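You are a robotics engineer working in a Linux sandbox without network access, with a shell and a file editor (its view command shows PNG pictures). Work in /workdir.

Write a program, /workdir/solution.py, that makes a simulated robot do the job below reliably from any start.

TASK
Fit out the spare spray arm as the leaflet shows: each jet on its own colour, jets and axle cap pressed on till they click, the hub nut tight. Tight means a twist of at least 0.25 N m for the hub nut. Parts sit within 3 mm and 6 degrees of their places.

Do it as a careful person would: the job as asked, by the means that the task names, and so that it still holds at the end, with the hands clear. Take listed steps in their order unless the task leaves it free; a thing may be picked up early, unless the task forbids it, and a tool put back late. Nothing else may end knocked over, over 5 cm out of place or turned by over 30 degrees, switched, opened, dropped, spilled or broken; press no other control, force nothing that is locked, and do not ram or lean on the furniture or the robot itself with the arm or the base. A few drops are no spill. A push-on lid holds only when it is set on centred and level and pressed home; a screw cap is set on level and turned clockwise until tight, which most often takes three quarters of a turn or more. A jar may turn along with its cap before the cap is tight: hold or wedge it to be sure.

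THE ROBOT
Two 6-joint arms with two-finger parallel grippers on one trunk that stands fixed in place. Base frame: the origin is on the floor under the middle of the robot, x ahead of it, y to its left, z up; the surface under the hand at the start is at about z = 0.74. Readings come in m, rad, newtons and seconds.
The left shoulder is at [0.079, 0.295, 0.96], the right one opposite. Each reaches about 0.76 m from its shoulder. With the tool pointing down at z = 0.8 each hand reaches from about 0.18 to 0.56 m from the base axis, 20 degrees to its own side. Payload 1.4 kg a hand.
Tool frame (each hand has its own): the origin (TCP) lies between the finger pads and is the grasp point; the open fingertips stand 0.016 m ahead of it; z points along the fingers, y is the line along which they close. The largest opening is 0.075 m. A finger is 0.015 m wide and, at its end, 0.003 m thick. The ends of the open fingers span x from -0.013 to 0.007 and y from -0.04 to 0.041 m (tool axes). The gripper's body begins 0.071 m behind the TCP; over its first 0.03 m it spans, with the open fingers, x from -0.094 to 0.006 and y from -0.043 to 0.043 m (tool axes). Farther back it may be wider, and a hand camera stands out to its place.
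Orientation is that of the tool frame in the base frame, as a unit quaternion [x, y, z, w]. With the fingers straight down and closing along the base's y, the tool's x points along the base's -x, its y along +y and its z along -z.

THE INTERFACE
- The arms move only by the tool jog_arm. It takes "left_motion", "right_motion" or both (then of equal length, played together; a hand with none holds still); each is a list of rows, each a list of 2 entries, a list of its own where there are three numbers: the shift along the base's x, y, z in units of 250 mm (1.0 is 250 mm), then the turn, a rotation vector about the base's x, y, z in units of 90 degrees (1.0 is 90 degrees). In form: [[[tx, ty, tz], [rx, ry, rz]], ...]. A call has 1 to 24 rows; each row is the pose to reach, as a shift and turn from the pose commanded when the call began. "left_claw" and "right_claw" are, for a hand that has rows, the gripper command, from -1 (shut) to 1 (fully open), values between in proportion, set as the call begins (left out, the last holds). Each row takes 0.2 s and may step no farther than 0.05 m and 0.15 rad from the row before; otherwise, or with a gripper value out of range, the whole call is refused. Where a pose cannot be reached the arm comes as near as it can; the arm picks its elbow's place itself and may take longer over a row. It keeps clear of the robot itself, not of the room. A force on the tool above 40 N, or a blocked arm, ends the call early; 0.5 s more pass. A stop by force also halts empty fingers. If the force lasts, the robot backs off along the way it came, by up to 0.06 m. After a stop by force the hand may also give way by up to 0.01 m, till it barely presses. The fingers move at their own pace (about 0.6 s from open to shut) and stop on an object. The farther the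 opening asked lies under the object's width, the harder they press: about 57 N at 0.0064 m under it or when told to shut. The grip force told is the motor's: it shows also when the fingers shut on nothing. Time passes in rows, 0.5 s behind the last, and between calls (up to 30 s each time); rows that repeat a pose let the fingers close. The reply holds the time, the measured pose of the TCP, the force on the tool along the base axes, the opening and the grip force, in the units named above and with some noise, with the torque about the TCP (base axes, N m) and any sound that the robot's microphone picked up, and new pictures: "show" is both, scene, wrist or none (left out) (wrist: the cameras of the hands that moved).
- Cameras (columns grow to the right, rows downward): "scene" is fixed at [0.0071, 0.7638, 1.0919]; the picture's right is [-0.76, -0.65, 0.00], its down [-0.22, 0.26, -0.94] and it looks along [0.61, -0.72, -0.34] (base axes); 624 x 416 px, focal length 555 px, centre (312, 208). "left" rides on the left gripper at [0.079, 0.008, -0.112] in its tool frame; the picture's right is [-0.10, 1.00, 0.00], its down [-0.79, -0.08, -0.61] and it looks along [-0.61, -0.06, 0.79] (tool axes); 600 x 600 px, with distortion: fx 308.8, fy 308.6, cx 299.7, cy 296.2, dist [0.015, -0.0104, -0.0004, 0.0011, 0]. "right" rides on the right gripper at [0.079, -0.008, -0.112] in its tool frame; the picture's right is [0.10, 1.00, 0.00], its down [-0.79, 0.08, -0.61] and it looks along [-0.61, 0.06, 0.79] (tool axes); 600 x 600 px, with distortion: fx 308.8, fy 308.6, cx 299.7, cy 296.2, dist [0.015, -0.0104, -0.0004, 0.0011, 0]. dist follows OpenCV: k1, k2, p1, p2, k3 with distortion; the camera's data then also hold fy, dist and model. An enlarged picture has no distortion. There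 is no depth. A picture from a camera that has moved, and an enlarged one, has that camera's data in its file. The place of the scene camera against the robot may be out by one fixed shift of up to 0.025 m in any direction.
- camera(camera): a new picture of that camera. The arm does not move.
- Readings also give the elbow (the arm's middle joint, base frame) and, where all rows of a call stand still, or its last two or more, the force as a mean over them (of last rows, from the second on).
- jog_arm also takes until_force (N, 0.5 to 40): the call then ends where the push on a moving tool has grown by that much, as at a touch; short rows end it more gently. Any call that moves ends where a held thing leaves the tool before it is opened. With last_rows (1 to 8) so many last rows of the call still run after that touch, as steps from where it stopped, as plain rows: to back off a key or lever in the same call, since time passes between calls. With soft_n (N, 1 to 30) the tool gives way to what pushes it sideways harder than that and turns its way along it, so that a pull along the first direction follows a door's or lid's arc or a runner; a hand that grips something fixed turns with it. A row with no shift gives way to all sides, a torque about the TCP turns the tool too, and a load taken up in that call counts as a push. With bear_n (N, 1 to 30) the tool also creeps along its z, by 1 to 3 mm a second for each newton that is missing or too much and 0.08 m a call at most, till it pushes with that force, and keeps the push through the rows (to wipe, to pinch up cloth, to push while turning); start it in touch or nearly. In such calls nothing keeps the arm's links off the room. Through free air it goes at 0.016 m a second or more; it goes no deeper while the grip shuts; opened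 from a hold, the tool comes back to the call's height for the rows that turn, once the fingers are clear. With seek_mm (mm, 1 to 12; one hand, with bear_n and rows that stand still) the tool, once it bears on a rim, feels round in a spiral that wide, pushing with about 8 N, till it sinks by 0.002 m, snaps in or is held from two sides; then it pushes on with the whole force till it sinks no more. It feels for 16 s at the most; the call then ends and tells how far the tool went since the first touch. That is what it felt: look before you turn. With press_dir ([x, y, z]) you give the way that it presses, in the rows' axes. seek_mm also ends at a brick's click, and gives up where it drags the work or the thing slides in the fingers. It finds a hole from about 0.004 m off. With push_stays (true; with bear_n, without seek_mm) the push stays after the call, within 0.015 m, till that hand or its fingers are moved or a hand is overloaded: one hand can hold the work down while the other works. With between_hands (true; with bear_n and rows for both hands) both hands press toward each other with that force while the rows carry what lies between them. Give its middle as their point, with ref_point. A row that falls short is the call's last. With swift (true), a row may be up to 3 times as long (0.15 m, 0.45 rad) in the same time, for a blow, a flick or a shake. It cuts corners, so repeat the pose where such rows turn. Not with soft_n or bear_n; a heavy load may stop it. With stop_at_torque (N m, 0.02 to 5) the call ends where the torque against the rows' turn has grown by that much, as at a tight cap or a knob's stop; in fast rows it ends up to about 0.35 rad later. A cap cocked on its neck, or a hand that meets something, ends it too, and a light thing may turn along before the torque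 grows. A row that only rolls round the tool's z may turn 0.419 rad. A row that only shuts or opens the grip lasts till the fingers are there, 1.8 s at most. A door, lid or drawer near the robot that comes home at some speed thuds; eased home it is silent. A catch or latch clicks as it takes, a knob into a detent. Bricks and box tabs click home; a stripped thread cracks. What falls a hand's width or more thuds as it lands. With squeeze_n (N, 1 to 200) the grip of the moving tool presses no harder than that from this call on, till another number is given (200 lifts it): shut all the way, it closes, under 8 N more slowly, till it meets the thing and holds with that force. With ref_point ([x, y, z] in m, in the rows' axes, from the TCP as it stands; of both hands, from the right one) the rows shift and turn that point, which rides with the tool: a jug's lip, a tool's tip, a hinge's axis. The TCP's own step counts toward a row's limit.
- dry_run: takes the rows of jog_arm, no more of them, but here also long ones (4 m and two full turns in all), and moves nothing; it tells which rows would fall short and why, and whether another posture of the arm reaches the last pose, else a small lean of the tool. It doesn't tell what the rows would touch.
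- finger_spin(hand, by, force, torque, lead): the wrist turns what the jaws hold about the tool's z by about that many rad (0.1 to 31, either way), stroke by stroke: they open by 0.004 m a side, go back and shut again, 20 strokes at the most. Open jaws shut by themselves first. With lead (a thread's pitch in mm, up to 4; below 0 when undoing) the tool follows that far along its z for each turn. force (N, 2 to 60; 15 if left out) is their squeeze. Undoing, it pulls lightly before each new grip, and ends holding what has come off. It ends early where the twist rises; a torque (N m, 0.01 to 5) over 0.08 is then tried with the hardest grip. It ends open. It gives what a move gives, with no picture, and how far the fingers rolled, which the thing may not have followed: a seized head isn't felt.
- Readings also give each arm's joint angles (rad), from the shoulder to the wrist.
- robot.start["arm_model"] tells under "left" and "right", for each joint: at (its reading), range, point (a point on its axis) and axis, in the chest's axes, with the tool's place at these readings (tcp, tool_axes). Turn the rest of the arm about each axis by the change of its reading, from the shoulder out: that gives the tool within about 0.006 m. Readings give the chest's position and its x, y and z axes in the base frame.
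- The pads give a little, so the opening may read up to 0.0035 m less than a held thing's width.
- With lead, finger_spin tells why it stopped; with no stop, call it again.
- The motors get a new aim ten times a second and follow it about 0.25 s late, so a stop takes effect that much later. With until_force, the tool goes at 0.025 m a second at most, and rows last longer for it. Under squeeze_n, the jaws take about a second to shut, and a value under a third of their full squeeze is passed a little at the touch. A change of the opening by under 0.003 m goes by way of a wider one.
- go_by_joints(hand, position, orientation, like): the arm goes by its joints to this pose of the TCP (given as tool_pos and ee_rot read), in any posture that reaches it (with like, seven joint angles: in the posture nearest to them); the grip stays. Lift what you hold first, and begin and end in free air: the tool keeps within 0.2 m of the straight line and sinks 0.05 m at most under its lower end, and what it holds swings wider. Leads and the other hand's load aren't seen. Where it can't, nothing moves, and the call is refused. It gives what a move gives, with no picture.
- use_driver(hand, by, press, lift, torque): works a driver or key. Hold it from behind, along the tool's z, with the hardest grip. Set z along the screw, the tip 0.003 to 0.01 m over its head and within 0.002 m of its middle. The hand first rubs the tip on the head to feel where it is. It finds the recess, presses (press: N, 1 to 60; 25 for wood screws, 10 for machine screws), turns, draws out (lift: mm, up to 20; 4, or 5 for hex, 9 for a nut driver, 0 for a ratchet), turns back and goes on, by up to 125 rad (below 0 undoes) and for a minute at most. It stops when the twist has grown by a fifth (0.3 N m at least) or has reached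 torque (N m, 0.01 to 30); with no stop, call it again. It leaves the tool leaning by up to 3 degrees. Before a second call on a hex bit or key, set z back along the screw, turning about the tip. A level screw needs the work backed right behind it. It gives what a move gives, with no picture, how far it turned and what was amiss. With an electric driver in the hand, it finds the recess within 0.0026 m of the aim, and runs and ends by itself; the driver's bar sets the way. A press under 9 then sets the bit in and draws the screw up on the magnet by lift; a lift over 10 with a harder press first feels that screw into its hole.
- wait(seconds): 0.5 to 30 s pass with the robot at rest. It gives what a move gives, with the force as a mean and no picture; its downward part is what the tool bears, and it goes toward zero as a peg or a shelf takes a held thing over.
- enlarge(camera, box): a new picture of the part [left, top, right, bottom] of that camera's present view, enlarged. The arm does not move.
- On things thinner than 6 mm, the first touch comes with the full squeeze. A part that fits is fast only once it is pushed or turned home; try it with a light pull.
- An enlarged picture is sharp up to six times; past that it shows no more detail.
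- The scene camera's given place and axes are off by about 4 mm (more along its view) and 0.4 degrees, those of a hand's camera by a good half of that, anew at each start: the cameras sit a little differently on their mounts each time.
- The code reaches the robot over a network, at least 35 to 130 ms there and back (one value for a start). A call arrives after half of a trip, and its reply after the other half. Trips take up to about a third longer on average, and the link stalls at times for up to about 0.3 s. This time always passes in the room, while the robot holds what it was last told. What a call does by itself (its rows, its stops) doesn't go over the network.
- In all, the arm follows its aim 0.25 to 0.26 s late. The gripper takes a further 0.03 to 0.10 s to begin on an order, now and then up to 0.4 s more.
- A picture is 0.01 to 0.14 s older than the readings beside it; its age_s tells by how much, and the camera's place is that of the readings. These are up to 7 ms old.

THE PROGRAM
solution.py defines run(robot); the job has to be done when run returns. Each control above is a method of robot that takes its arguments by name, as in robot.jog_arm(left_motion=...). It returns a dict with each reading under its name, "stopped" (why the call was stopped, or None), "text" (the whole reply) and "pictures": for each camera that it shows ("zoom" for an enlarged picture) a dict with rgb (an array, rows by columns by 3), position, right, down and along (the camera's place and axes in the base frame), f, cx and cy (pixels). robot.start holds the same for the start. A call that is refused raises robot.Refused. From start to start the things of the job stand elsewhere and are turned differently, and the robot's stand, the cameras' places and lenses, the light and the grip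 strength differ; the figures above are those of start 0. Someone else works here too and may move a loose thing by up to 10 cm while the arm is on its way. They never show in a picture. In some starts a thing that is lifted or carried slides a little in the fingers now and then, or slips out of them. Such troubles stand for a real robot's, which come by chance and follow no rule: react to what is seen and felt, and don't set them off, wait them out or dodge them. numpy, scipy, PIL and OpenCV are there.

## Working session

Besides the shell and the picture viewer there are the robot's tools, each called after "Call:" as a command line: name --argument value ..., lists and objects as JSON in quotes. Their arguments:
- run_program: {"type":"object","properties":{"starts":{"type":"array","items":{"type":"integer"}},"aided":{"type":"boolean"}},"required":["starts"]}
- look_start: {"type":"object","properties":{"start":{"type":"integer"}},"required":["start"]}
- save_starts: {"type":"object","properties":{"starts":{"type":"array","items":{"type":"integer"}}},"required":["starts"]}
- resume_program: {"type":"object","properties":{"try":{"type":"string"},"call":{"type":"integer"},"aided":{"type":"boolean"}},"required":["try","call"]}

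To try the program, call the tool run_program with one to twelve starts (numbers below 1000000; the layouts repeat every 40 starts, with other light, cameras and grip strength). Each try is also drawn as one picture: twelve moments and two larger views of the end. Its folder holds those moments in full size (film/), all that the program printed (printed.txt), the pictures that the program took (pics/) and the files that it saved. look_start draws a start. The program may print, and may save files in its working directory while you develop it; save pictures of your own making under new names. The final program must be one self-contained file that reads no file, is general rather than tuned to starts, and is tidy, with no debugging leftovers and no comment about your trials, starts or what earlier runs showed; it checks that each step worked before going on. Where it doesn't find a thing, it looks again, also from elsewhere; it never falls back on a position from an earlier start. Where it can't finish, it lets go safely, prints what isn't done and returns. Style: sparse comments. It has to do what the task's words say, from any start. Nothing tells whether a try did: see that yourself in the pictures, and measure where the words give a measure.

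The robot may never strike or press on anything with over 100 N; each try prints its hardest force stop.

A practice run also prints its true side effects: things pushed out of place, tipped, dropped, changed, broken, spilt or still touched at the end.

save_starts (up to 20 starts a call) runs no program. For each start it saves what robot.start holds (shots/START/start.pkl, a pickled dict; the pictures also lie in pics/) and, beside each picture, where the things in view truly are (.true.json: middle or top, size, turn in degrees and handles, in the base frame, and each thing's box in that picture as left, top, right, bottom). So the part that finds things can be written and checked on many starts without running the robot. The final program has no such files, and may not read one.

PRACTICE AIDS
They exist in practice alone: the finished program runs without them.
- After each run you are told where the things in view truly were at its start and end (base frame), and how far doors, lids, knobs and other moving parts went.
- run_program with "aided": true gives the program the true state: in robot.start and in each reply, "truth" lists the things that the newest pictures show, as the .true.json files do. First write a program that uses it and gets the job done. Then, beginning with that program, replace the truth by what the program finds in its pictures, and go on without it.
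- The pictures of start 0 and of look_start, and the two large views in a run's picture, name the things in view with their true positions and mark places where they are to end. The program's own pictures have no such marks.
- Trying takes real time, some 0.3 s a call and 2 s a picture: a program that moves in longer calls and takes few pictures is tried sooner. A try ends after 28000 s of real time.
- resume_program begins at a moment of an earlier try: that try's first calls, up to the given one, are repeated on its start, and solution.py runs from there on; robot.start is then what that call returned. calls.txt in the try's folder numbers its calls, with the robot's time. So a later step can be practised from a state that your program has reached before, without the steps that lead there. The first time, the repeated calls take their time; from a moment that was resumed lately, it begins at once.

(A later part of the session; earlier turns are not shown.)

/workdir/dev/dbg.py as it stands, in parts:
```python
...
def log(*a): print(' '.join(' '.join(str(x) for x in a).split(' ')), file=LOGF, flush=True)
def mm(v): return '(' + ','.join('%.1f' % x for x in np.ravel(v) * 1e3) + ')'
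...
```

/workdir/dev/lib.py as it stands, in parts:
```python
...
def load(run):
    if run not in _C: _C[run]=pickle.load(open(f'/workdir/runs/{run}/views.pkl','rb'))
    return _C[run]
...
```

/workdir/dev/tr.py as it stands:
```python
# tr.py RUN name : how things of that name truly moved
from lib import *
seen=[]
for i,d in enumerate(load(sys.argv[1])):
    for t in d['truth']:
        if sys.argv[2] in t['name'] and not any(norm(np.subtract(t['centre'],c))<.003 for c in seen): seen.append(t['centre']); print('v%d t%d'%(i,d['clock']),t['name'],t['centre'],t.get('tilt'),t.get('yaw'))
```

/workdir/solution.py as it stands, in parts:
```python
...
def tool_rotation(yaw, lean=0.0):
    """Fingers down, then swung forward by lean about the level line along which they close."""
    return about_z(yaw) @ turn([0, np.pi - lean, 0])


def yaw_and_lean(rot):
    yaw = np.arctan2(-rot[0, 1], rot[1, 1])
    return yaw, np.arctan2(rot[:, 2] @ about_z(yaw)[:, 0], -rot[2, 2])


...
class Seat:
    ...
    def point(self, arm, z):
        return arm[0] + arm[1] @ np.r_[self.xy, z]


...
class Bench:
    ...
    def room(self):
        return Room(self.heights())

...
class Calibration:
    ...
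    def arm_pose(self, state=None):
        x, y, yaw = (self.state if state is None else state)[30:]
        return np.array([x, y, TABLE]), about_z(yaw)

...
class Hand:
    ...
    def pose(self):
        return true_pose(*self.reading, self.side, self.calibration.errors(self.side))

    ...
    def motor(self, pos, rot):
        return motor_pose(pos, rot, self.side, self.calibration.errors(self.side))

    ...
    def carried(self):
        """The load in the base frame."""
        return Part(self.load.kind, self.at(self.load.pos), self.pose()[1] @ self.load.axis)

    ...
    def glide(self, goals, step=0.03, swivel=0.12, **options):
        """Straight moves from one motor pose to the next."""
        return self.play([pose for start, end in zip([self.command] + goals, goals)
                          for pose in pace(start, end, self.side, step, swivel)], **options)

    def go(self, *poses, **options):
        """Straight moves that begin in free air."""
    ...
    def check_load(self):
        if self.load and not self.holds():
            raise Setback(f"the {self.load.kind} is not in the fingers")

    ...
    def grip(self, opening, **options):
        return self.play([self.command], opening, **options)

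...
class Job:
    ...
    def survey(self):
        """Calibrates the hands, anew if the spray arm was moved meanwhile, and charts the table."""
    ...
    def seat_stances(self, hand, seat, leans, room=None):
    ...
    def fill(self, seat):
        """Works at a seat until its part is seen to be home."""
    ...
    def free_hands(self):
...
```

```bash
cd /workdir; cat > dev/drop.py <<'EOF'

# ---- experiment: drop every part once on its way
class GiveUp(Exception): pass
RNG = [None]
_lu = Job.line_up
def line_up(self, hand, seat):
    if not hasattr(seat, 'dropped'):
        seat.dropped = True
        lean = yaw_and_lean(hand.pose()[1])[1]; st = self.seat_stances(hand, seat, [lean])
        rot = tool_rotation(*st[0][1][:2]) if st else hand.pose()[1]
        route = hand.route((seat.point(self.calibration.arm_pose(), seat.top + 0.012) - rot @ hand.load.pos, rot), self.bench.room())
        k = int(RNG[0].integers(1, max(2, len(route) - 3)))
        hand.go(*route[:k]); log('DROP', seat.kind, mm(hand.carried().pos), 'c%d' % STATE['calls'])
        hand.glide([hand.motor(*p) for p in route[k:k + 1]], opening=hand.gap + 0.012); hand.grip(0); hand.check_load()
    return _lu(self, hand, seat)
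Job.line_up = line_up
_se = Job.search
def search(self, seat):
    if STATE['calls'] > STATE['limit']: raise GiveUp()
    return _se(self, seat)
Job.search = search
Job.tighten = lambda self, seat: None
def work(self):
    RNG[0] = np.random.default_rng(int(self.hands[0].wide.raw.sum()))
    self.survey(); S = self.bench.seats
    for seat in [S[i] for i in sorted(RNG[0].choice(7, 3, replace=False))] + S[7:]:
        STATE['limit'] = STATE['calls'] + 170; c0 = STATE['calls']
        try: self.fill(seat); log('RESULT ok', seat.kind, STATE['calls'] - c0)
        except (GiveUp, Setback): log('RESULT FAIL', seat.kind, 'v%d' % len(VIEWS)); self.free_hands()
        if seat.kind == 'nut': seat.level = seat.stop
        self.sweeps = 0
Job.work = work
EOF
cat src/*.py dev/dbg.py dev/drop.py > solution.py; python3 -c "import solution"; rm -rf src_027; cp -r src src_027
```

```text
(no output)
```

Call:
run_program --starts '[0,2,3,5,7,10,12,15,20,26,30,34]' --aided true

```text
start 0: the program ran to its end; ended at 761 s after 563 calls; force stops 0; side effects: none; picture: runs/027_start0/film.png
truly, at the start (base frame, m): spare spray arm middle [0.515, -0.021, 0.766], turned -90.0 degrees; hub seal middle [0.454, 0.278, 0.755], turned -90.0 degrees; bearing bush middle [0.445, 0.418, 0.746], turned 110.0 degrees; thrust washer middle [0.529, -0.318, 0.754], turned -90.0 degrees; spray disc middle [0.473, -0.385, 0.751], turned 158.0 degrees; red spray jet middle [0.349, 0.441, 0.748], turned -112.0 degrees; blue spray jet middle [0.373, 0.116, 0.748], turned -106.0 degrees; yellow spray jet middle [0.555, -0.371, 0.752], turned -134.0 degrees; blue spray jet middle [0.689, 0.201, 0.748], turned 95.0 degrees; yellow spray jet middle [0.611, 0.461,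 0.748], turned -176.0 degrees; blue spray jet middle [0.559, -0.452, 0.748], turned 83.0 degrees; red spray jet middle [0.597, 0.416, 0.748], turned 123.0 degrees; hub nut middle [0.316, 0.276, 0.748], turned -131.0 degrees; axle cap middle [0.717, -0.402, 0.748], turned 147.0 degrees; grey narrow tray middle [0.489, 0.314, 0.747], turned -90.0 degrees; green glass cloth middle [0.476, 0.531, 0.764], its own corners [[0.521, 0.575, 0.743], [0.487, 0.47, 0.741], [0.533, 0.487, 0.773], [0.449, 0.642, 0.741]], 20% lying open
truly, at the end (base frame, m): spare spray arm middle [0.516, -0.025, 0.766], turned -90.0 degrees; hub seal middle [0.517, -0.025, 0.763], turned -125.0 degrees; bearing bush middle [0.517, -0.026, 0.772], turned 32.0 degrees; thrust washer middle [0.517, -0.175, 0.76], turned -106.0 degrees; spray disc middle [0.516, -0.175, 0.77], turned 124.0 degrees; red spray jet middle [0.349, 0.441, 0.748], turned -112.0 degrees; blue spray jet middle [0.52, 0.13, 0.766], turned -90.0 degrees; yellow spray jet middle [0.555, -0.371, 0.752], turned -134.0 degrees; blue spray jet middle [0.689, 0.201, 0.748], turned 95.0 degrees; yellow spray jet middle [0.513, 0.09, 0.766], turned 175.0 degrees; blue spray jet middle [0.521, -0.122, 0.766], turned -66.0 degrees; red spray jet middle [0.597, 0.416, 0.748], turned 123.0 degrees; hub nut middle [0.516, -0.025, 0.795], turned 156.0 degrees; axle cap middle [0.516, -0.175, 0.786], turned 165.0 degrees; green glass cloth middle [0.476, 0.531, 0.764], its own corners [[0.521, 0.575, 0.743], [0.487, 0.47, 0.741], [0.533, 0.487, 0.773], [0.449, 0.642, 0.741]], 20% lying open; red tea towel middle [0.509, -0.549, 0.76], its own corners [[0.392, -0.554, 0.741], [0.483, -0.588, 0.741], [0.637, -0.497, 0.741], [0.544, -0.579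, 0.774]], 17% lying open
done 9

start 2: the program ran to its end; ended at 1535 s after 850 calls; force stops 0; side effects: none; picture: runs/027_start2/film.png
truly, at the start (base frame, m): spare spray arm middle [0.443, -0.016, 0.766], turned -100.0 degrees; hub seal middle [0.384, 0.278, 0.755], turned -90.0 degrees; bearing bush middle [0.39, 0.42, 0.746], turned 44.0 degrees; thrust washer middle [0.472, -0.349, 0.754], turned -83.0 degrees; spray disc middle [0.333, -0.382, 0.751], turned -162.0 degrees; red spray jet middle [0.677, 0.385, 0.748], turned -141.0 degrees; blue spray jet middle [0.546, 0.372, 0.752], turned -105.0 degrees; yellow spray jet middle [0.537, -0.233, 0.748], turned -140.0 degrees; blue spray jet middle [0.238, 0.09, 0.748], turned -22.0 degrees; yellow spray jet middle [0.568, 0.198, 0.748], turned 167.0 degrees; blue spray jet middle [0.505, -0.4, 0.752], turned 45.0 degrees; red spray jet middle [0.268, 0.2, 0.748], turned 5.0 degrees; hub nut middle [0.445, 0.369, 0.752], turned -97.0 degrees; axle cap middle [0.321, -0.24, 0.748], turned -179.0 degrees; green glass cloth middle [0.405, 0.531, 0.764], its own corners [[0.45, 0.575, 0.743], [0.416, 0.47, 0.741], [0.463, 0.487, 0.773], [0.378, 0.642, 0.741]], 20% lying open; grey narrow tray middle [0.419, 0.314, 0.747], turned -90.0 degrees
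truly, at the end (base frame, m): spare spray arm middle [0.444, -0.016, 0.766], turned -99.0 degrees; hub seal middle [0.444, -0.016, 0.763], turned 142.0 degrees; bearing bush middle [0.492, 0.198, 0.755], turned 19.0 degrees; spray disc middle [0.419, -0.165, 0.77], turned -115.0 degrees; red spray jet middle [0.677, 0.385, 0.748], turned -141.0 degrees; blue spray jet middle [0.544, 0.37, 0.752], turned -105.0 degrees; blue spray jet middle [0.462, 0.054, 0.766], turned 38.0 degrees; yellow spray jet middle [0.459, 0.098, 0.766], turned 154.0 degrees; blue spray jet middle [0.505, -0.4, 0.752], turned 45.0 degrees; red spray jet middle [0.412, -0.211, 0.766], turned 45.0 degrees; hub nut middle [0.444, -0.016, 0.795], turned -171.0 degrees; axle cap middle [0.419, -0.164, 0.786], turned 154.0 degrees; green glass cloth middle [0.405, 0.531, 0.764], its own corners [[0.45, 0.575, 0.743], [0.416, 0.47, 0.741], [0.463, 0.487, 0.773], [0.378, 0.642, 0.741]], 20% lying open; red tea towel middle [0.438, -0.549, 0.76], its own corners [[0.321, -0.554, 0.741], [0.413, -0.588, 0.741], [0.566, -0.497, 0.741], [0.474, -0.579, 0.774]], 17% lying open; beige narrow tray middle [0.437, -0.392, 0.747], turned -83.0 degrees; grey narrow tray middle [0.419, 0.314, 0.747], turned -90.0 degrees
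done 8

start 3: the program ran to its end; ended at 712 s after 519 calls; force stops 0; side effects: none; picture: runs/027_start3/film.png
truly, at the start (base frame, m): spare spray arm middle [0.515, -0.021, 0.766], turned -90.0 degrees; hub seal middle [0.454, 0.278, 0.755], turned -90.0 degrees; bearing bush middle [0.581, 0.34, 0.75], turned -44.0 degrees; thrust washer middle [0.529, -0.318, 0.754], turned -90.0 degrees; spray disc middle [0.708, -0.432, 0.747], turned -170.0 degrees; red spray jet middle [0.383, 0.383, 0.752], turned -131.0 degrees; blue spray jet middle [0.415, 0.209, 0.748], turned -111.0 degrees; yellow spray jet middle [0.442, -0.258, 0.748], turned -138.0 degrees; blue spray jet middle [0.728, 0.39, 0.748], turned 171.0 degrees; yellow spray jet middle [0.368, 0.279, 0.752], turned -41.0 degrees; blue spray jet middle [0.351, -0.299, 0.752], turned -152.0 degrees; red spray jet middle [0.603, 0.181, 0.748], turned -87.0 degrees; hub nut middle [0.672, 0.278, 0.748], turned -90.0 degrees; axle cap middle [0.569, -0.355, 0.752], turned -70.0 degrees; grey narrow tray middle [0.489, 0.314, 0.747], turned -90.0 degrees; beige narrow tray middle [0.489, -0.356, 0.747], turned -90.0 degrees
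truly, at the end (base frame, m): spare spray arm middle [0.517, -0.023, 0.766], turned -89.0 degrees; hub seal middle [0.518, -0.023, 0.763], turned -135.0 degrees; bearing bush middle [0.517, -0.023, 0.772], turned 9.0 degrees; thrust washer middle [0.52, -0.172, 0.76], turned 102.0 degrees; spray disc middle [0.52, -0.172, 0.77], turned -131.0 degrees; red spray jet middle [0.383, 0.383, 0.752], turned -131.0 degrees; blue spray jet middle [0.415, 0.209, 0.748], turned -111.0 degrees; yellow spray jet middle [0.512, -0.083, 0.766], turned 174.0 degrees; blue spray jet middle [0.728, 0.39, 0.748], turned 171.0 degrees; yellow spray jet middle [0.512, 0.092, 0.766], turned -55.0 degrees; blue spray jet middle [0.524, -0.119, 0.766], turned 155.0 degrees; hub nut middle [0.517, -0.023, 0.795], turned -115.0 degrees; axle cap middle [0.519, -0.172, 0.786], turned -48.0 degrees; green glass cloth middle [0.476, 0.531, 0.764], its own corners [[0.521, 0.575, 0.743], [0.487, 0.47, 0.741], [0.533, 0.487, 0.773], [0.449, 0.642, 0.741]], 20% lying open; red tea towel middle [0.509, -0.549, 0.76], its own corners [[0.392, -0.554, 0.741], [0.483, -0.588, 0.741], [0.637, -0.497, 0.741], [0.544, -0.579, 0.774]], 17% lying open; beige narrow tray middle [0.489, -0.356, 0.747], turned -90.0 degrees
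done 9

start 5: the program ran to its end; ended at 1979 s after 972 calls; force stops 0; side effects: none; picture: runs/027_start5/film.png
truly, at the start (base frame, m): spare spray arm middle [0.477, -0.053, 0.766], turned -91.0 degrees; hub seal middle [0.419, 0.243, 0.755], turned -90.0 degrees; bearing bush middle [0.535, 0.269, 0.75], turned 129.0 degrees; thrust washer middle [0.503, -0.397, 0.754], turned -83.0 degrees; spray disc middle [0.347, -0.424, 0.751], turned 126.0 degrees; red spray jet middle [0.641, 0.195, 0.748], turned 42.0 degrees; blue spray jet middle [0.394, 0.165, 0.748], turned -111.0 degrees; yellow spray jet middle [0.549, -0.444, 0.752], turned 43.0 degrees; blue spray jet middle [0.625, 0.387, 0.748], turned -173.0 degrees; yellow spray jet middle [0.351, 0.403, 0.748], turned -114.0 degrees; blue spray jet middle [0.415, -0.494, 0.752], turned 13.0 degrees; red spray jet middle [0.291, 0.406, 0.748], turned -27.0 degrees; hub nut middle [0.668, 0.233, 0.748], turned 43.0 degrees; axle cap middle [0.576, -0.239, 0.748], turned 2.0 degrees; green glass cloth middle [0.441, 0.496, 0.764], its own corners [[0.485, 0.539, 0.743], [0.451, 0.435, 0.741], [0.498, 0.451, 0.773], [0.414, 0.606, 0.741]], 20% lying open; beige narrow tray middle [0.467, -0.439, 0.747], turned -83.0 degrees
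truly, at the end (base frame, m): spare spray arm middle [0.48, -0.054, 0.766], turned -91.0 degrees; hub seal middle [0.443, 0.204, 0.756], turned -96.0 degrees; bearing bush middle [0.48, -0.054, 0.766], turned 94.0 degrees; spray disc middle [0.476, -0.203, 0.77], turned 91.0 degrees; red spray jet middle [0.475, -0.252, 0.766], turned -55.0 degrees; blue spray jet middle [0.34, 0.116, 0.748], turned -117.0 degrees; yellow spray jet middle [0.554, -0.428, 0.752], turned 45.0 degrees; blue spray jet middle [0.487, 0.018, 0.766], turned 145.0 degrees; yellow spray jet middle [0.351, 0.403, 0.748], turned -114.0 degrees; blue spray jet middle [0.482, -0.151, 0.766], turned 41.0 degrees; red spray jet middle [0.28, -0.178, 0.748], turned -26.0 degrees; hub nut middle [0.48, -0.054, 0.795], turned 13.0 degrees; axle cap middle [0.508, -0.209, 0.751], turned 113.0 degrees; green glass cloth middle [0.441, 0.496, 0.764], its own corners [[0.485, 0.539, 0.743], [0.451, 0.435, 0.741], [0.498, 0.451, 0.773], [0.414, 0.606, 0.741]], 20% lying open; red tea towel middle [0.474, -0.58, 0.759], its own corners [[0.354, -0.591, 0.741], [0.448, -0.624, 0.741], [0.602, -0.533, 0.741], [0.508, -0.608, 0.774]], 18% lying open; beige narrow tray middle [0.472, -0.424, 0.747], turned -81.0 degrees
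done 6

start 7: the program ran to its end; ended at 1790 s after 1241 calls; force stops 1, the hardest at 40 N; side effects: none; picture: runs/027_start7/film.png
truly, at the start (base frame, m): spare spray arm middle [0.444, 0.049, 0.766], turned -90.0 degrees; hub seal middle [0.384, 0.349, 0.755], turned -90.0 degrees; bearing bush middle [0.314, 0.423, 0.75], turned -90.0 degrees; thrust washer middle [0.488, -0.257, 0.754], turned -79.0 degrees; spray disc middle [0.356, -0.317, 0.751], turned 155.0 degrees; red spray jet middle [0.292, 0.326, 0.752], turned -66.0 degrees; blue spray jet middle [0.645, 0.502, 0.748], turned 41.0 degrees; yellow spray jet middle [0.448, -0.283, 0.752], turned 147.0 degrees; blue spray jet middle [0.343, 0.481, 0.748], turned 108.0 degrees; yellow spray jet middle [0.267, 0.263, 0.748], turned -179.0 degrees; blue spray jet middle [0.253, -0.215, 0.748], turned -164.0 degrees; red spray jet middle [0.316, 0.24, 0.748], turned -38.0 degrees; hub nut middle [0.427, 0.43, 0.752], turned -163.0 degrees; axle cap middle [0.503, -0.331, 0.752], turned -79.0 degrees; red tea towel middle [0.438, -0.478, 0.76], its own corners [[0.321, -0.483, 0.741], [0.413, -0.518, 0.741], [0.566, -0.427, 0.741], [0.474, -0.508, 0.774]], 17% lying open; grey narrow tray middle [0.419, 0.385, 0.747], turned -90.0 degrees
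truly, at the end (base frame, m): spare spray arm middle [0.453, 0.048, 0.766], turned -85.0 degrees; hub seal middle [0.453, 0.048, 0.763], turned -165.0 degrees; bearing bush middle [0.453, 0.048, 0.772], turned -128.0 degrees; spray disc middle [0.466, -0.102, 0.77], turned 156.0 degrees; red spray jet middle [0.292, 0.326, 0.752], turned -66.0 degrees; blue spray jet middle [0.645, 0.502, 0.748], turned 41.0 degrees; yellow spray jet middle [0.511, -0.088, 0.748], turned 96.0 degrees; blue spray jet middle [0.453, 0.12, 0.766], turned 22.0 degrees; yellow spray jet middle [0.439, 0.162, 0.766], turned -134.0 degrees; blue spray jet middle [0.253, -0.215, 0.748], turned -164.0 degrees; red spray jet middle [0.316, 0.24, 0.748], turned -38.0 degrees; hub nut middle [0.453, 0.048, 0.795], turned 119.0 degrees; axle cap middle [0.466, -0.102, 0.786], turned -14.0 degrees; green glass cloth middle [0.405, 0.602, 0.764], its own corners [[0.45, 0.645, 0.743], [0.416, 0.541, 0.741], [0.462, 0.557, 0.773], [0.378, 0.713, 0.741]], 20% lying open; red tea towel middle [0.438, -0.478, 0.76], its own corners [[0.321, -0.483, 0.741], [0.413, -0.518, 0.741], [0.566, -0.427, 0.741], [0.474, -0.508, 0.774]], 17% lying open; grey narrow tray middle [0.419, 0.385, 0.747], turned -90.0 degrees
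done 8

start 10: the program ran to its end; ended at 1663 s after 871 calls; force stops 0; side effects: none; picture: runs/027_start10/film.png
truly, at the start (base frame, m): spare spray arm middle [0.444, -0.163, 0.766], turned -90.0 degrees; hub seal middle [0.384, 0.137, 0.755], turned -90.0 degrees; bearing bush middle [0.642, 0.106, 0.746], turned -116.0 degrees; thrust washer middle [0.459, -0.46, 0.754], turned -90.0 degrees; spray disc middle [0.292, -0.324, 0.747], turned 56.0 degrees; red spray jet middle [0.237, -0.024, 0.748], turned -154.0 degrees; blue spray jet middle [0.634, 0.226, 0.748], turned 92.0 degrees; yellow spray jet middle [0.548, -0.566, 0.752], turned -69.0 degrees; blue spray jet middle [0.284, 0.211, 0.752], turned 125.0 degrees; yellow spray jet middle [0.328, 0.031, 0.748], turned -75.0 degrees; blue spray jet middle [0.584, -0.6, 0.748], turned 14.0 degrees; red spray jet middle [0.283, 0.305, 0.748], turned 154.0 degrees; hub nut middle [0.52, 0.192, 0.752], turned 125.0 degrees; axle cap middle [0.25, -0.456, 0.748], turned -162.0 degrees; green glass cloth middle [0.405, 0.39, 0.764], its own corners [[0.45, 0.433, 0.743], [0.416, 0.328, 0.741], [0.462, 0.345, 0.773], [0.378, 0.5, 0.741]], 20% lying open; grey narrow tray middle [0.419, 0.173, 0.747], turned -90.0 degrees
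truly, at the end (base frame, m): spare spray arm middle [0.447, -0.164, 0.766], turned -90.0 degrees; hub seal middle [0.421, 0.022, 0.76], turned -96.0 degrees; bearing bush middle [0.446, -0.164, 0.766], turned -138.0 degrees; spray disc middle [0.446, -0.314, 0.77], turned 4.0 degrees; red spray jet middle [0.446, -0.362, 0.766], turned 160.0 degrees; yellow spray jet middle [0.548, -0.566, 0.752], turned -69.0 degrees; blue spray jet middle [0.45, -0.009, 0.766], turned 141.0 degrees; yellow spray jet middle [0.33, 0.029, 0.748], turned -76.0 degrees; blue spray jet middle [0.584, -0.6, 0.748], turned 14.0 degrees; red spray jet middle [0.283, 0.305, 0.748], turned 154.0 degrees; hub nut middle [0.447, -0.164, 0.795], turned 152.0 degrees; axle cap middle [0.446, -0.314, 0.786], turned -37.0 degrees; beige narrow tray middle [0.419, -0.498, 0.747], turned -90.0 degrees; green glass cloth middle [0.405, 0.39, 0.764], its own corners [[0.45, 0.433, 0.743], [0.416, 0.328, 0.741], [0.462, 0.345, 0.773], [0.378, 0.5, 0.741]], 20% lying open; red tea towel middle [0.438, -0.69, 0.76], its own corners [[0.321, -0.695, 0.741], [0.413, -0.73, 0.741], [0.566, -0.639, 0.741], [0.474, -0.72, 0.774]], 17% lying open; grey narrow tray middle [0.418, 0.173, 0.747], turned -90.0 degrees
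done 7

start 12: the program ran to its end; ended at 1415 s after 800 calls; force stops 0; side effects: none; picture: runs/027_start12/film.png
truly, at the start (base frame, m): spare spray arm middle [0.515, -0.021, 0.766], turned -90.0 degrees; hub seal middle [0.454, 0.278, 0.755], turned -90.0 degrees; bearing bush middle [0.682, 0.235, 0.746], turned -167.0 degrees; thrust washer middle [0.529, -0.318, 0.754], turned -90.0 degrees; spray disc middle [0.473, -0.398, 0.751], turned 88.0 degrees; red spray jet middle [0.337, 0.097, 0.748], turned -132.0 degrees; blue spray jet middle [0.328, 0.415, 0.748], turned 10.0 degrees; yellow spray jet middle [0.656, -0.247, 0.748], turned -127.0 degrees; blue spray jet middle [0.364, 0.127, 0.748], turned -32.0 degrees; yellow spray jet middle [0.614, 0.421, 0.748], turned -174.0 degrees; blue spray jet middle [0.377, -0.455, 0.748], turned 44.0 degrees; red spray jet middle [0.64, 0.185, 0.748], turned 100.0 degrees; hub nut middle [0.315, 0.261, 0.748], turned 75.0 degrees; axle cap middle [0.575, -0.357, 0.752], turned -11.0 degrees; grey narrow tray middle [0.489, 0.314, 0.747], turned -90.0 degrees; beige narrow tray middle [0.489, -0.356, 0.747], turned -90.0 degrees
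truly, at the end (base frame, m): spare spray arm middle [0.49, -0.007, 0.766], turned -89.0 degrees; hub seal middle [0.505, 0.121, 0.759], turned -104.0 degrees; bearing bush middle [0.491, -0.006, 0.766], turned 175.0 degrees; thrust washer middle [0.494, -0.157, 0.76], turned -57.0 degrees; spray disc middle [0.494, -0.157, 0.77], turned 58.0 degrees; red spray jet middle [0.337, 0.097, 0.748], turned -132.0 degrees; blue spray jet middle [0.495, 0.065, 0.766], turned -29.0 degrees; yellow spray jet middle [0.486, -0.067, 0.766], turned -108.0 degrees; blue spray jet middle [0.49, 0.148, 0.766], turned 33.0 degrees; yellow spray jet middle [0.614, 0.421, 0.748], turned -174.0 degrees; blue spray jet middle [0.377, -0.455, 0.748], turned 44.0 degrees; hub nut middle [0.49, -0.007, 0.795], turned 100.0 degrees; axle cap middle [0.494, -0.157, 0.786], turned 1.0 degrees; green glass cloth middle [0.476, 0.531, 0.764], its own corners [[0.521, 0.575, 0.743], [0.487, 0.47, 0.741], [0.533, 0.487, 0.773], [0.449, 0.642, 0.741]], 20% lying open; red tea towel middle [0.509, -0.549, 0.76], its own corners [[0.392, -0.554, 0.741], [0.483, -0.588, 0.741], [0.637, -0.497, 0.741], [0.544, -0.579, 0.774]], 17% lying open; beige narrow tray middle [0.489, -0.356, 0.747], turned -90.0 degrees
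done 7

start 15: the program ran to its end; ended at 1006 s after 644 calls; force stops 0; side effects: none; picture: runs/027_start15/film.png
truly, at the start (base frame, m): spare spray arm middle [0.485, -0.056, 0.766], turned -93.0 degrees; hub seal middle [0.419, 0.243, 0.755], turned -90.0 degrees; bearing bush middle [0.323, 0.093, 0.746], turned -50.0 degrees; thrust washer middle [0.494, -0.354, 0.754], turned -90.0 degrees; spray disc middle [0.303, -0.254, 0.747], turned 58.0 degrees; red spray jet middle [0.515, 0.26, 0.752], turned -90.0 degrees; blue spray jet middle [0.65, 0.319, 0.748], turned 60.0 degrees; yellow spray jet middle [0.618, -0.489, 0.748], turned 52.0 degrees; blue spray jet middle [0.286, 0.163, 0.748], turned 37.0 degrees; yellow spray jet middle [0.281, 0.362, 0.748], turned -115.0 degrees; blue spray jet middle [0.435, -0.347, 0.752], turned 178.0 degrees; red spray jet middle [0.264, 0.289, 0.748], turned -144.0 degrees; hub nut middle [0.58, 0.292, 0.752], turned 151.0 degrees; axle cap middle [0.686, -0.316, 0.748], turned 133.0 degrees; grey narrow tray middle [0.454, 0.279, 0.747], turned -90.0 degrees; beige narrow tray middle [0.454, -0.392, 0.747], turned -90.0 degrees
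truly, at the end (base frame, m): spare spray arm middle [0.487, -0.06, 0.766], turned -93.0 degrees; hub seal middle [0.487, -0.06, 0.763], turned -133.0 degrees; bearing bush middle [0.487, -0.06, 0.772], turned -45.0 degrees; thrust washer middle [0.479, -0.209, 0.76], turned 2.0 degrees; spray disc middle [0.479, -0.21, 0.77], turned -45.0 degrees; red spray jet middle [0.497, 0.135, 0.766], turned 111.0 degrees; blue spray jet middle [0.65, 0.319, 0.748], turned 60.0 degrees; yellow spray jet middle [0.477, -0.119, 0.766], turned 70.0 degrees; blue spray jet middle [0.286, 0.163, 0.748], turned 37.0 degrees; yellow spray jet middle [0.281, 0.362, 0.748], turned -115.0 degrees; blue spray jet middle [0.437, -0.346, 0.752], turned 178.0 degrees; red spray jet middle [0.476, -0.257, 0.766], turned 156.0 degrees; hub nut middle [0.487, -0.06, 0.795], turned 117.0 degrees; axle cap middle [0.479, -0.21, 0.786], turned 149.0 degrees; green glass cloth middle [0.441, 0.496, 0.764], its own corners [[0.485, 0.539, 0.743], [0.451, 0.435, 0.741], [0.498, 0.451, 0.773], [0.414, 0.606, 0.741]], 20% lying open; red tea towel middle [0.473, -0.584, 0.76], its own corners [[0.356, -0.589, 0.741], [0.448, -0.624, 0.741], [0.602, -0.533, 0.741], [0.509, -0.614, 0.774]], 17% lying open
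done 9

start 20: the program ran to its end; ended at 814 s after 571 calls; force stops 0; side effects: none; picture: runs/027_start20/film.png
truly, at the start (base frame, m): spare spray arm middle [0.444, -0.092, 0.766], turned -90.0 degrees; hub seal middle [0.384, 0.207, 0.755], turned -90.0 degrees; bearing bush middle [0.342, 0.362, 0.746], turned -57.0 degrees; thrust washer middle [0.459, -0.389, 0.754], turned -90.0 degrees; spray disc middle [0.262, -0.229, 0.747], turned 58.0 degrees; red spray jet middle [0.341, 0.286, 0.752], turned -64.0 degrees; blue spray jet middle [0.23, 0.208, 0.748], turned 38.0 degrees; yellow spray jet middle [0.61, -0.483, 0.748], turned 116.0 degrees; blue spray jet middle [0.415, 0.299, 0.752], turned -63.0 degrees; blue spray jet middle [0.637, -0.334, 0.748], turned 170.0 degrees; red spray jet middle [0.255, 0.297, 0.748], turned 68.0 degrees; hub nut middle [0.245, 0.149, 0.748], turned -55.0 degrees; axle cap middle [0.55, -0.429, 0.752], turned -169.0 degrees; grey narrow tray middle [0.419, 0.243, 0.747], turned -90.0 degrees; beige narrow tray middle [0.419, -0.427, 0.747], turned -90.0 degrees; red tea towel middle [0.438, -0.619, 0.76], its own corners [[0.321, -0.624, 0.741], [0.413, -0.659, 0.741], [0.566, -0.568, 0.741], [0.474, -0.649, 0.774]], 17% lying open
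truly, at the end (base frame, m): spare spray arm middle [0.442, -0.086, 0.766], turned -90.0 degrees; bearing bush middle [0.443, -0.086, 0.772], turned -129.0 degrees; spray disc middle [0.442, -0.237, 0.77], turned -57.0 degrees; red spray jet middle [0.443, 0.109, 0.766], turned -70.0 degrees; blue spray jet middle [0.23, 0.208, 0.748], turned 38.0 degrees; yellow spray jet middle [0.436, -0.146, 0.766], turned 151.0 degrees; blue spray jet middle [0.415, 0.299, 0.752], turned -63.0 degrees; yellow spray jet middle [0.58, 0.346, 0.748], turned -77.0 degrees; blue spray jet middle [0.637, -0.334, 0.748], turned 170.0 degrees; red spray jet middle [0.442, -0.284, 0.766], turned 19.0 degrees; hub nut middle [0.442, -0.086, 0.795], turned -103.0 degrees; axle cap middle [0.442, -0.236, 0.786], turned -154.0 degrees; green glass cloth middle [0.405, 0.46, 0.764], its own corners [[0.45, 0.504, 0.743], [0.416, 0.399, 0.741], [0.462, 0.416, 0.773], [0.378, 0.571, 0.741]], 20% lying open; beige narrow tray middle [0.419, -0.427, 0.747], turned -90.0 degrees; red tea towel middle [0.438, -0.619, 0.76], its own corners [[0.321, -0.624, 0.741], [0.413, -0.659, 0.741], [0.566, -0.568, 0.741], [0.474, -0.649, 0.774]], 17% lying open; grey narrow tray middle [0.419, 0.243, 0.747], turned -90.0 degrees
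done 9

start 26: the program ran to its end; ended at 765 s after 579 calls; force stops 0; side effects: none; picture: runs/027_start26/film.png
truly, at the start (base frame, m): spare spray arm middle [0.444, 0.049, 0.766], turned -90.0 degrees; hub seal middle [0.384, 0.349, 0.755], turned -90.0 degrees; bearing bush middle [0.353, 0.519, 0.746], turned 56.0 degrees; thrust washer middle [0.459, -0.263, 0.754], turned -88.0 degrees; spray disc middle [0.63, -0.358, 0.747], turned -121.0 degrees; red spray jet middle [0.545, 0.336, 0.752], turned 2.0 degrees; blue spray jet middle [0.479, 0.419, 0.752], turned 30.0 degrees; yellow spray jet middle [0.302, -0.265, 0.752], turned -151.0 degrees; blue spray jet middle [0.585, 0.486, 0.748], turned 138.0 degrees; yellow spray jet middle [0.279, 0.274, 0.748], turned 137.0 degrees; blue spray jet middle [0.504, -0.288, 0.752], turned -131.0 degrees; red spray jet middle [0.588, 0.411, 0.748], turned -47.0 degrees; hub nut middle [0.29, 0.214, 0.748], turned -148.0 degrees; axle cap middle [0.611, -0.197, 0.748], turned -51.0 degrees; green glass cloth middle [0.405, 0.602, 0.764], its own corners [[0.45, 0.645, 0.743], [0.416, 0.541, 0.741], [0.462, 0.557, 0.773], [0.378, 0.713, 0.741]], 20% lying open; grey narrow tray middle [0.419, 0.385, 0.747], turned -90.0 degrees
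truly, at the end (base frame, m): spare spray arm middle [0.416, 0.055, 0.766], turned -92.0 degrees; bearing bush middle [0.415, 0.055, 0.772], turned -7.0 degrees; thrust washer middle [0.412, -0.095, 0.76], turned -79.0 degrees; spray disc middle [0.411, -0.095, 0.77], turned -156.0 degrees; red spray jet middle [0.421, 0.25, 0.766], turned 71.0 degrees; blue spray jet middle [0.479, 0.419, 0.752], turned 30.0 degrees; yellow spray jet middle [0.302, -0.265, 0.752], turned -151.0 degrees; blue spray jet middle [0.585, 0.486, 0.748], turned 138.0 degrees; yellow spray jet middle [0.415, 0.17, 0.766], turned 126.0 degrees; blue spray jet middle [0.418, -0.042, 0.766], turned -107.0 degrees; red spray jet middle [0.588, 0.411, 0.748], turned -47.0 degrees; hub nut middle [0.416, 0.055, 0.795], turned -141.0 degrees; axle cap middle [0.412, -0.095, 0.786], turned -38.0 degrees; green glass cloth middle [0.405, 0.602, 0.764], its own corners [[0.45, 0.645, 0.742], [0.416, 0.541, 0.741], [0.459, 0.555, 0.77], [0.378, 0.713, 0.741]], 20% lying open; red tea towel middle [0.438, -0.478, 0.76], its own corners [[0.321, -0.483, 0.741], [0.413, -0.518, 0.741], [0.566, -0.427, 0.741], [0.474, -0.508, 0.774]], 17% lying open; grey narrow tray middle [0.419, 0.385, 0.747], turned -90.0 degrees
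done 9

start 30: the program ran to its end; ended at 834 s after 649 calls; force stops 0; side effects: none; picture: runs/027_start30/film.png
truly, at the start (base frame, m): spare spray arm middle [0.515, -0.092, 0.766], turned -90.0 degrees; hub seal middle [0.454, 0.207, 0.755], turned -90.0 degrees; bearing bush middle [0.339, 0.403, 0.746], turned -165.0 degrees; thrust washer middle [0.529, -0.389, 0.754], turned -90.0 degrees; spray disc middle [0.387, -0.382, 0.751], turned -153.0 degrees; red spray jet middle [0.632, 0.077, 0.748], turned 32.0 degrees; blue spray jet middle [0.371, 0.267, 0.752], turned 117.0 degrees; yellow spray jet middle [0.326, -0.273, 0.748], turned -26.0 degrees; blue spray jet middle [0.656, 0.125, 0.748], turned -140.0 degrees; yellow spray jet middle [0.366, 0.111, 0.748], turned -118.0 degrees; blue spray jet middle [0.602, -0.288, 0.748], turned 125.0 degrees; red spray jet middle [0.38, 0.211, 0.752], turned 146.0 degrees; hub nut middle [0.306, 0.14, 0.748], turned 166.0 degrees; axle cap middle [0.679, -0.442, 0.748], turned -101.0 degrees; grey narrow tray middle [0.489, 0.243, 0.747], turned -90.0 degrees; beige narrow tray middle [0.489, -0.427, 0.747], turned -90.0 degrees
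truly, at the end (base frame, m): spare spray arm middle [0.515, -0.088, 0.766], turned -90.0 degrees; hub seal middle [0.515, -0.088, 0.763], turned -87.0 degrees; bearing bush middle [0.515, -0.088, 0.772], turned 30.0 degrees; spray disc middle [0.515, -0.237, 0.77], turned -176.0 degrees; red spray jet middle [0.632, 0.077, 0.748], turned 32.0 degrees; blue spray jet middle [0.518, 0.067, 0.766], turned 138.0 degrees; yellow spray jet middle [0.509, -0.148, 0.766], turned -24.0 degrees; blue spray jet middle [0.656, 0.125, 0.748], turned -140.0 degrees; yellow spray jet middle [0.366, 0.111, 0.748], turned -118.0 degrees; blue spray jet middle [0.52, -0.185, 0.766], turned 147.0 degrees; red spray jet middle [0.38, 0.211, 0.752], turned 146.0 degrees; hub nut middle [0.515, -0.088, 0.795], turned 135.0 degrees; axle cap middle [0.515, -0.238, 0.786], turned -58.0 degrees; green glass cloth middle [0.476, 0.46, 0.764], its own corners [[0.521, 0.504, 0.742], [0.487, 0.399, 0.741], [0.533, 0.416, 0.773], [0.449, 0.571, 0.741]], 20% lying open; beige narrow tray middle [0.489, -0.427, 0.747], turned -90.0 degrees; red tea towel middle [0.509, -0.619, 0.76], its own corners [[0.392, -0.624, 0.741], [0.483, -0.659, 0.741], [0.637, -0.568, 0.741], [0.544, -0.649, 0.774]], 17% lying open
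done 9

start 34: the program ran to its end; ended at 1060 s after 716 calls; force stops 0; side effects: none; picture: runs/027_start34/film.png
truly, at the start (base frame, m): spare spray arm middle [0.444, -0.021, 0.766], turned -90.0 degrees; hub seal middle [0.384, 0.278, 0.755], turned -90.0 degrees; bearing bush middle [0.512, 0.359, 0.75], turned 18.0 degrees; thrust washer middle [0.459, -0.318, 0.754], turned -90.0 degrees; spray disc middle [0.334, -0.39, 0.751], turned 85.0 degrees; red spray jet middle [0.309, 0.357, 0.752], turned 135.0 degrees; blue spray jet middle [0.586, 0.397, 0.748], turned 146.0 degrees; yellow spray jet middle [0.529, -0.218, 0.748], turned -75.0 degrees; blue spray jet middle [0.285, 0.123, 0.748], turned -6.0 degrees; yellow spray jet middle [0.309, 0.416, 0.748], turned -6.0 degrees; blue spray jet middle [0.291, -0.19, 0.748], turned 73.0 degrees; red spray jet middle [0.498, 0.46, 0.748], turned -46.0 degrees; hub nut middle [0.263, 0.182, 0.748], turned 156.0 degrees; axle cap middle [0.637, -0.429, 0.748], turned 155.0 degrees; beige narrow tray middle [0.419, -0.356, 0.747], turned -90.0 degrees; green glass cloth middle [0.405, 0.531, 0.764], its own corners [[0.45, 0.575, 0.743], [0.416, 0.47, 0.741], [0.463, 0.487, 0.773], [0.378, 0.642, 0.741]], 20% lying open
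truly, at the end (base frame, m): spare spray arm middle [0.444, -0.022, 0.766], turned -90.0 degrees; hub seal middle [0.445, -0.022, 0.763], turned 70.0 degrees; bearing bush middle [0.445, -0.022, 0.772], turned -13.0 degrees; spray disc middle [0.444, -0.172, 0.77], turned 104.0 degrees; red spray jet middle [0.444, 0.173, 0.766], turned 24.0 degrees; blue spray jet middle [0.45, 0.05, 0.766], turned 113.0 degrees; yellow spray jet middle [0.439, -0.082, 0.766], turned 8.0 degrees; blue spray jet middle [0.285, 0.122, 0.748], turned -6.0 degrees; yellow spray jet middle [0.309, 0.416, 0.748], turned -6.0 degrees; blue spray jet middle [0.291, -0.19, 0.748], turned 73.0 degrees; red spray jet middle [0.586, 0.471, 0.748], turned -46.0 degrees; hub nut middle [0.444, -0.022, 0.795], turned 134.0 degrees; axle cap middle [0.445, -0.172, 0.786], turned 117.0 degrees; green glass cloth middle [0.405, 0.531, 0.764], its own corners [[0.45, 0.575, 0.743], [0.416, 0.47, 0.741], [0.463, 0.487, 0.773], [0.378, 0.642, 0.741]], 20% lying open; red tea towel middle [0.438, -0.549, 0.76], its own corners [[0.321, -0.554, 0.741], [0.413, -0.588, 0.741], [0.566, -0.497, 0.741], [0.474, -0.579, 0.774]], 17% lying open; beige narrow tray middle [0.419, -0.356, 0.747], turned -90.0 degrees
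done 9
```

```bash
cd /workdir; cat src/*.py dev/dbg.py > solution.py; for d in runs/027_*; do echo "$(basename $d): $(grep RESULT $d/log.txt | sed 's/RESULT //; s/ok //; s/ jet//' | tr '\n' ';')"; done; grep -h "^SETBACK" runs/027_*/log.txt | sed -E 's/.* : //; s/ t[0-9]+$//; s/(red|blue|yellow) //' | sort | uniq -c | sort -rn | cut -c1-150; grep -B3 -A1 "not in the fingers" runs/023_start25/log.txt runs/023_start38/log.txt runs/014_start22/log.txt -h | cut -c1-260
```

```text
027_start0: blue 53;yellow 51;blue 68;seal 58;bush 52;nut 47;washer 58;disc 70;cap 66;
027_start10: blue 48;blue 46;red 49;FAIL seal v135;FAIL bush v222;nut 49;washer 53;disc 57;cap 81;
027_start12: blue 67;blue 46;yellow 52;FAIL seal v144;FAIL bush v203;nut 48;washer 61;disc 53;cap 48;
027_start15: red 148;yellow 49;red 49;seal 90;bush 70;nut 44;washer 57;disc 50;cap 47;
027_start2: yellow 50;blue 48;red 149;seal 75;FAIL bush v162;nut 52;washer 62;disc 52;cap 120;
027_start20: red 48;yellow 54;red 68;seal 89;bush 74;nut 47;washer 55;disc 50;cap 46;
027_start26: red 47;yellow 46;blue 48;seal 80;bush 51;nut 72;washer 52;disc 56;cap 50;
027_start3: yellow 46;yellow 49;blue 46;seal 61;bush 74;nut 47;washer 57;disc 51;cap 47;
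027_start30: blue 52;yellow 49;blue 49;seal 79;bush 76;nut 54;washer 113;disc 51;cap 86;
027_start34: red 72;blue 49;yellow 158;seal 82;bush 107;nut 52;washer 56;disc 51;cap 49;
027_start5: blue 51;blue 51;red 95;FAIL seal v136;FAIL bush v207;nut 46;washer 78;disc 53;FAIL cap v314;
027_start7: yellow 47;blue 49;FAIL yellow v131;seal 58;bush 53;nut 45;washer 59;disc 518;cap 164;
      3 the fingers did not close on the bush alone
      3 the fingers came down on something beside the washer
      2 the fingers did not close on the cap alone
      1 the seal is out of reach
      1 the jet is not in the fingers
      1 the fingers came down on something beside the jet
      1 the bush is out of reach
	 l 234.7 n1 (738.6,120.3,760.1) (-53.9,56.5) lag(5.2,-2.1,9.2) (-0.5,-1.5,-0.0) F(4.4,-0.5,3.7) M(0.00,0.12,0.02) gap(28.5)   
	 l 236.3 n5 (739.3,119.6,761.9) (-54.4,55.3) lag(0.5,-0.6,1.7) (-0.2,-0.3,-0.0) F(-9.0,2.5,2.7) M(-0.07,-0.02,0.01) gap(28.6)   
	 l 237.2 n1 (739.0,118.8,762.5) (-54.8,55.5) lag(0.2,-1.4,2.3) (-0.2,-0.6,-0.5) F(-13.6,3.8,4.3) M(-0.06,-0.09,-0.09) gap(0.0)   
SETBACK in pick L blue jet(747.3,117.8,739.5) w1.00 (y-35 l56 s0.0 r33) : the blue jet is not in the fingers t237
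 >free_hands  t237 c163
--
	 r 1321.3 n1 (427.7,-157.4,769.5) (31.1,35.2) lag(0.0,0.4,4.1) (0.1,-0.1,-0.2) F(0.7,0.3,2.0) M(-0.01,0.05,-0.01) gap(34.9)   
	 r 1322.0 n1 (427.7,-157.3,766.6) (31.1,35.2) lag(-0.1,0.4,4.2) (0.1,-0.1,-0.2) F(-2.9,-1.0,3.3) M(-0.02,0.12,-0.04) gap(34.9)   
	 r 1323.0 n1 (431.0,-156.4,768.0) (31.0,35.7) lag(3.2,1.3,5.5) (0.2,-0.7,-0.3) F(-1.2,-0.9,1.2) M(0.02,-0.06,-0.03) gap(0.0)   
SETBACK in pick R cap(432.0,-154.7,746.2) w1.00 (y31 l35 s0.0 r0) : the cap is not in the fingers t1323
 >free_hands  t1323 c803
--
 >pick R seal(488.6,179.3,754.0) w1.00 0.841 0.611 t380 c331
	 r 381.9 n5 (483.6,172.7,769.9) (47.8,34.4) lag(-1.7,-2.8,-5.4) (-0.3,0.6,-0.3) F(-2.9,-3.9,-1.7) M(-0.03,0.04,0.00) gap(52.7)   
	 r 383.0 n1 (483.9,173.8,770.7) (48.0,34.8) lag(-1.4,-1.7,-4.5) (-0.1,0.2,-0.2) F(-3.6,-3.6,-0.7) M(0.02,-0.07,0.02) gap(0.0)   
SETBACK in pick R seal(488.6,179.3,754.0) w1.00 0.841 0.611 : the seal is not in the fingers t383
 >free_hands  t383 c333
```

```bash
cd /workdir; cat > dev/ev.sh <<'EOF'
#!/bin/bash
# ev.sh RUN nth-DROP [lines] [width]
awk -v n=$2 '/^DROP/{k++} k==n{print} k==n&&/^RESULT/{exit}' /workdir/runs/$1/log.txt | grep -E "^DROP|>pick|>set_down|SETBACK|resting_part|RESULT|^!|>survey|push_home" | sed -E 's/resting_part/rp/; s/ \([-0-9.,]*\) \[[0-9. ]*\] =//; s/\.[0-9]([,)])/\1/g; s/ n[0-9]+//; s/ w1.00//' | cut -c1-${4:-130} | head -${3:-30}
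EOF
chmod +x dev/ev.sh; dev/ev.sh 027_start7 3 50; cd dev; python3 tr.py 027_start7 'yellow spray jet' | tail -22 | cut -c1-90
```

```text
DROP yellow jet (455,-89,802) c146
 rp v44 yellow jet fit(463,-85,741)(0.00,-0.00,1.00) s0.57 q0.70 
 rp v45 yellow jet None 
 rp v46 yellow jet fit(466,-80,748)(-0.85,-0.52,0.06) s0.89 q0.84 
 rp v47 yellow jet fit(466,-81,747)(-0.88,-0.45,0.11) s0.90 q0.85 
 rp v48 yellow jet fit(462,-87,742)(0.00,-0.00,1.00) s0.64 q0.73 
 rp v50 yellow jet None 
 rp v58 yellow jet fit(468,-80,748)(-0.88,-0.47,0.07) s0.80 q0.78 
 rp v59 yellow jet None 
 rp v61 yellow jet fit(466,-81,748)(-0.86,-0.50,0.04) s0.90 q0.85 
 rp v62 yellow jet fit(462,-87,742)(0.00,-0.00,1.00) s0.68 q0.76 
 rp v81 yellow jet None 
 rp v83 yellow jet fit(465,-86,748)(-0.87,0.48,0.06) s0.78 q0.77 
 rp v86 yellow jet fit(467,-81,748)(-0.86,-0.51,0.06) s0.79 q0.78 
 rp v87 yellow jet fit(459,-76,747)(0.48,-0.88,0.00) s0.60 q0.64 
 rp v87 red jet None 
 rp v87 blue jet None 
 rp v88 yellow jet fit(459,-91,741)(-0.00,-0.00,1.00) s0.47 q0.63 
 rp v88 red jet None 
 rp v88 blue jet None 
 rp v89 yellow jet fit(466,-90,749)(-0.52,0.85,0.00) s0.55 q0.61 
 rp v89 red jet None 
 rp v89 blue jet None 
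 rp v90 yellow jet fit(470,-107,749)(-1.00,0.01,-0.02) s0.61 q0.60 
 rp v91 yellow jet None 
 rp v92 yellow jet fit(456,-87,748)(0.47,0.88,-0.04) s0.71 q0.72 
 rp v100 yellow jet fit(456,-102,748)(0.77,0.64,-0.03) s0.85 q0.82 
 rp v104 yellow jet None 
 rp v112 yellow jet fit(468,-83,748)(-0.93,-0.37,0.04) s0.66 q0.68 
 rp v113 yellow jet None 
 >survey  t558 c303
RESULT FAIL yellow jet v131
v2 t10 yellow spray jet [0.448, -0.283, 0.752] 0 147.0
v2 t10 yellow spray jet [0.267, 0.263, 0.748] 0 -179.0
v24 t133 yellow spray jet [0.441, 0.165, 0.788] 1 -139.0
v26 t138 yellow spray jet [0.44, 0.164, 0.779] 0 -139.0
v27 t148 yellow spray jet [0.44, 0.164, 0.766] 0 -139.0
v43 t234 yellow spray jet [0.461, -0.086, 0.764] 0 158.0
v140 t722 yellow spray jet [0.46, -0.091, 0.764] 0 158.0
v140 t722 yellow spray jet [0.439, 0.159, 0.766] 0 -139.0
v188 t1018 yellow spray jet [0.463, -0.091, 0.764] 0 159.0
v244 t1244 yellow spray jet [0.466, -0.091, 0.764] 0 160.0
v299 t1465 yellow spray jet [0.469, -0.09, 0.764] 1 162.0
v329 t1588 yellow spray jet [0.511, -0.088, 0.748] 90 96.0
```

```bash
cd /workdir; dev/ev.sh 027_start15 1 16; dev/ev.sh 027_start2 3 18; dev/ev.sh 027_start34 3 22;  dev/ev.sh 027_start7 8 12 150;
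```

```text
DROP red jet (508,205,782) c51
 rp v23 red jet fit(508,188,747)(-0.39,0.91,0.13) s0.56 q0.61 
 rp v23 blue jet None 
 rp v23 yellow jet None 
 rp v24 red jet fit(513,188,748)(0.03,1.00,0.06) s0.52 q0.58 
 rp v24 blue jet None 
 rp v24 yellow jet None 
 rp v25 red jet fit(507,193,742)(0.00,0.00,1.00) s0.42 q0.59 
 rp v25 blue jet None 
 rp v25 yellow jet None 
 >pick L red jet(507,193,742) (y-90 l5 s2.5 r0) t144 c65
SETBACK in pick L red jet(507,193,742) (y-90 l5 s2.5 r0) : the red jet is not in the fingers t154
 rp v26 red jet fit(446,334,751)(0.41,-0.89,-0.20) s0.85 q0.81 
 rp v27 red jet fit(452,323,751)(-0.34,0.94,-0.02) s0.94 q0.88 
 rp v28 red jet fit(451,323,752)(-0.33,0.94,0.01) s0.99 q0.91 
 rp v29 red jet fit(450,331,752)(0.33,-0.94,-0.01) s0.58 q0.63 
DROP red jet (395,-27,807) c153
 rp v42 red jet fit(359,27,756)(0.00,0.00,-1.00) s0.84 q0.76 
 rp v43 red jet fit(358,27,758)(0.00,0.00,-1.00) s0.92 q0.83 
 rp v43 blue jet None 
 rp v43 yellow jet None 
 rp v44 red jet fit(358,28,760)(0.00,0.00,-1.00) s0.86 q0.73 
 rp v44 blue jet None 
 rp v44 yellow jet None 
 >pick R red jet(358,28,760)(0.00,0.00,-1.00) (y38 l55 s0.0 r0) t270 c165
 >set_down R R -0.733 t280 c170
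 rp v45 red jet fit(371,-49,748)(-0.45,0.89,-0.00) s0.92 q0.86 
 rp v46 red jet fit(374,-49,748)(-0.49,0.87,0.09) s0.95 q0.89 
 rp v47 red jet fit(371,-50,748)(-0.49,0.87,0.03) s0.96 q0.89 
 rp v48 red jet fit(371,-50,748)(-0.47,0.88,0.06) s0.97 q0.90 
 >pick L red jet(371,-50,748)(-0.47,0.88,0.06) (y298 l35 s0.0 r0) t340 c193
 >set_down L L -0.733 t347 c198
 rp v49 red jet fit(334,16,757)(0.00,0.00,-1.00) s0.86 q0.78 
 rp v50 red jet None 
DROP yellow jet (474,-135,780) c171
 rp v46 yellow jet fit(508,-214,749)(-0.99,-0.11,-0.02) s0.91 q0.85 
 rp v47 yellow jet fit(506,-217,750)(-0.99,-0.11,-0.02) s0.97 q0.89 
 rp v48 yellow jet fit(507,-218,749)(-0.99,-0.11,-0.00) s0.97 q0.90 
 >pick R yellow jet(507,-218,749)(-0.99,-0.11,-0.00) (y6 l35 s0.0 r0) t272 c181
 >set_down R R -0.733 t280 c186
 rp v52 yellow jet fit(327,-53,757)(-0.00,0.00,-1.00) s0.93 q0.85 
 rp v52 red jet None 
 rp v52 blue jet None 
 rp v53 yellow jet fit(328,-52,760)(0.00,0.00,-1.00) s0.93 q0.81 
 rp v53 red jet None 
 rp v53 blue jet None 
 >pick R yellow jet(328,-52,760)(0.00,0.00,-1.00) (y53 l53 s0.0 r0) t310 c204
 >set_down R R -0.733 t320 c209
 rp v55 yellow jet fit(340,-50,757)(0.00,-0.00,-1.00) s0.95 q0.87 
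 rp v56 yellow jet fit(342,-51,756)(0.00,-0.00,-1.00) s0.93 q0.85 
 rp v56 red jet None 
 rp v56 blue jet None 
 >pick L yellow jet(342,-51,756)(0.00,-0.00,-1.00) (y-31 l55 s0.0 r0) t357 c226
 >set_down L L -0.733 t367 c231
 rp v57 yellow jet fit(356,50,749)(-0.88,-0.47,0.04) s0.91 q0.85 
 rp v58 yellow jet fit(357,50,748)(-0.89,-0.45,0.07) s0.92 q0.86 
DROP disc (435,-186,803) c572
 rp v177 disc fit(434,-189,749)(-0.03,-0.32,0.95) s0.95 q0.88 
 rp v178 disc fit(435,-192,750)(0.01,-0.33,0.94) s0.95 q0.89 
 rp v179 disc fit(435,-191,749)(-0.01,-0.33,0.94) s0.98 q0.91 
 >pick R disc(435,-191,749)(-0.01,-0.33,0.94) (y88 l5 s0.0 r0) t954 c582
 >set_down R R -0.253 t963 c587
 rp v181 disc fit(287,1,741)(-0.00,-0.00,1.00) s0.98 q0.99 
 >pick R disc(287,1,741) (y33 l5 s0.0 r0) t980 c601
 push_home R seat[disc -150] (436,-108,739) = True TRUE(0,-1,29) tilt9 yaw148 arm(443,45)0
  push_home R seat[disc -150] (437,-108,740) = True TRUE(0,-1,29) tilt9 yaw149 arm(443,45)0
  push_home R seat[disc -150] (436,-108,739) = True TRUE(-1,-1,29) tilt9 yaw149 arm(443,45)0
  push_home R seat[disc -150] (436,-108,740) = True TRUE(0,-1,29) tilt9 yaw149 arm(443,45)0
```

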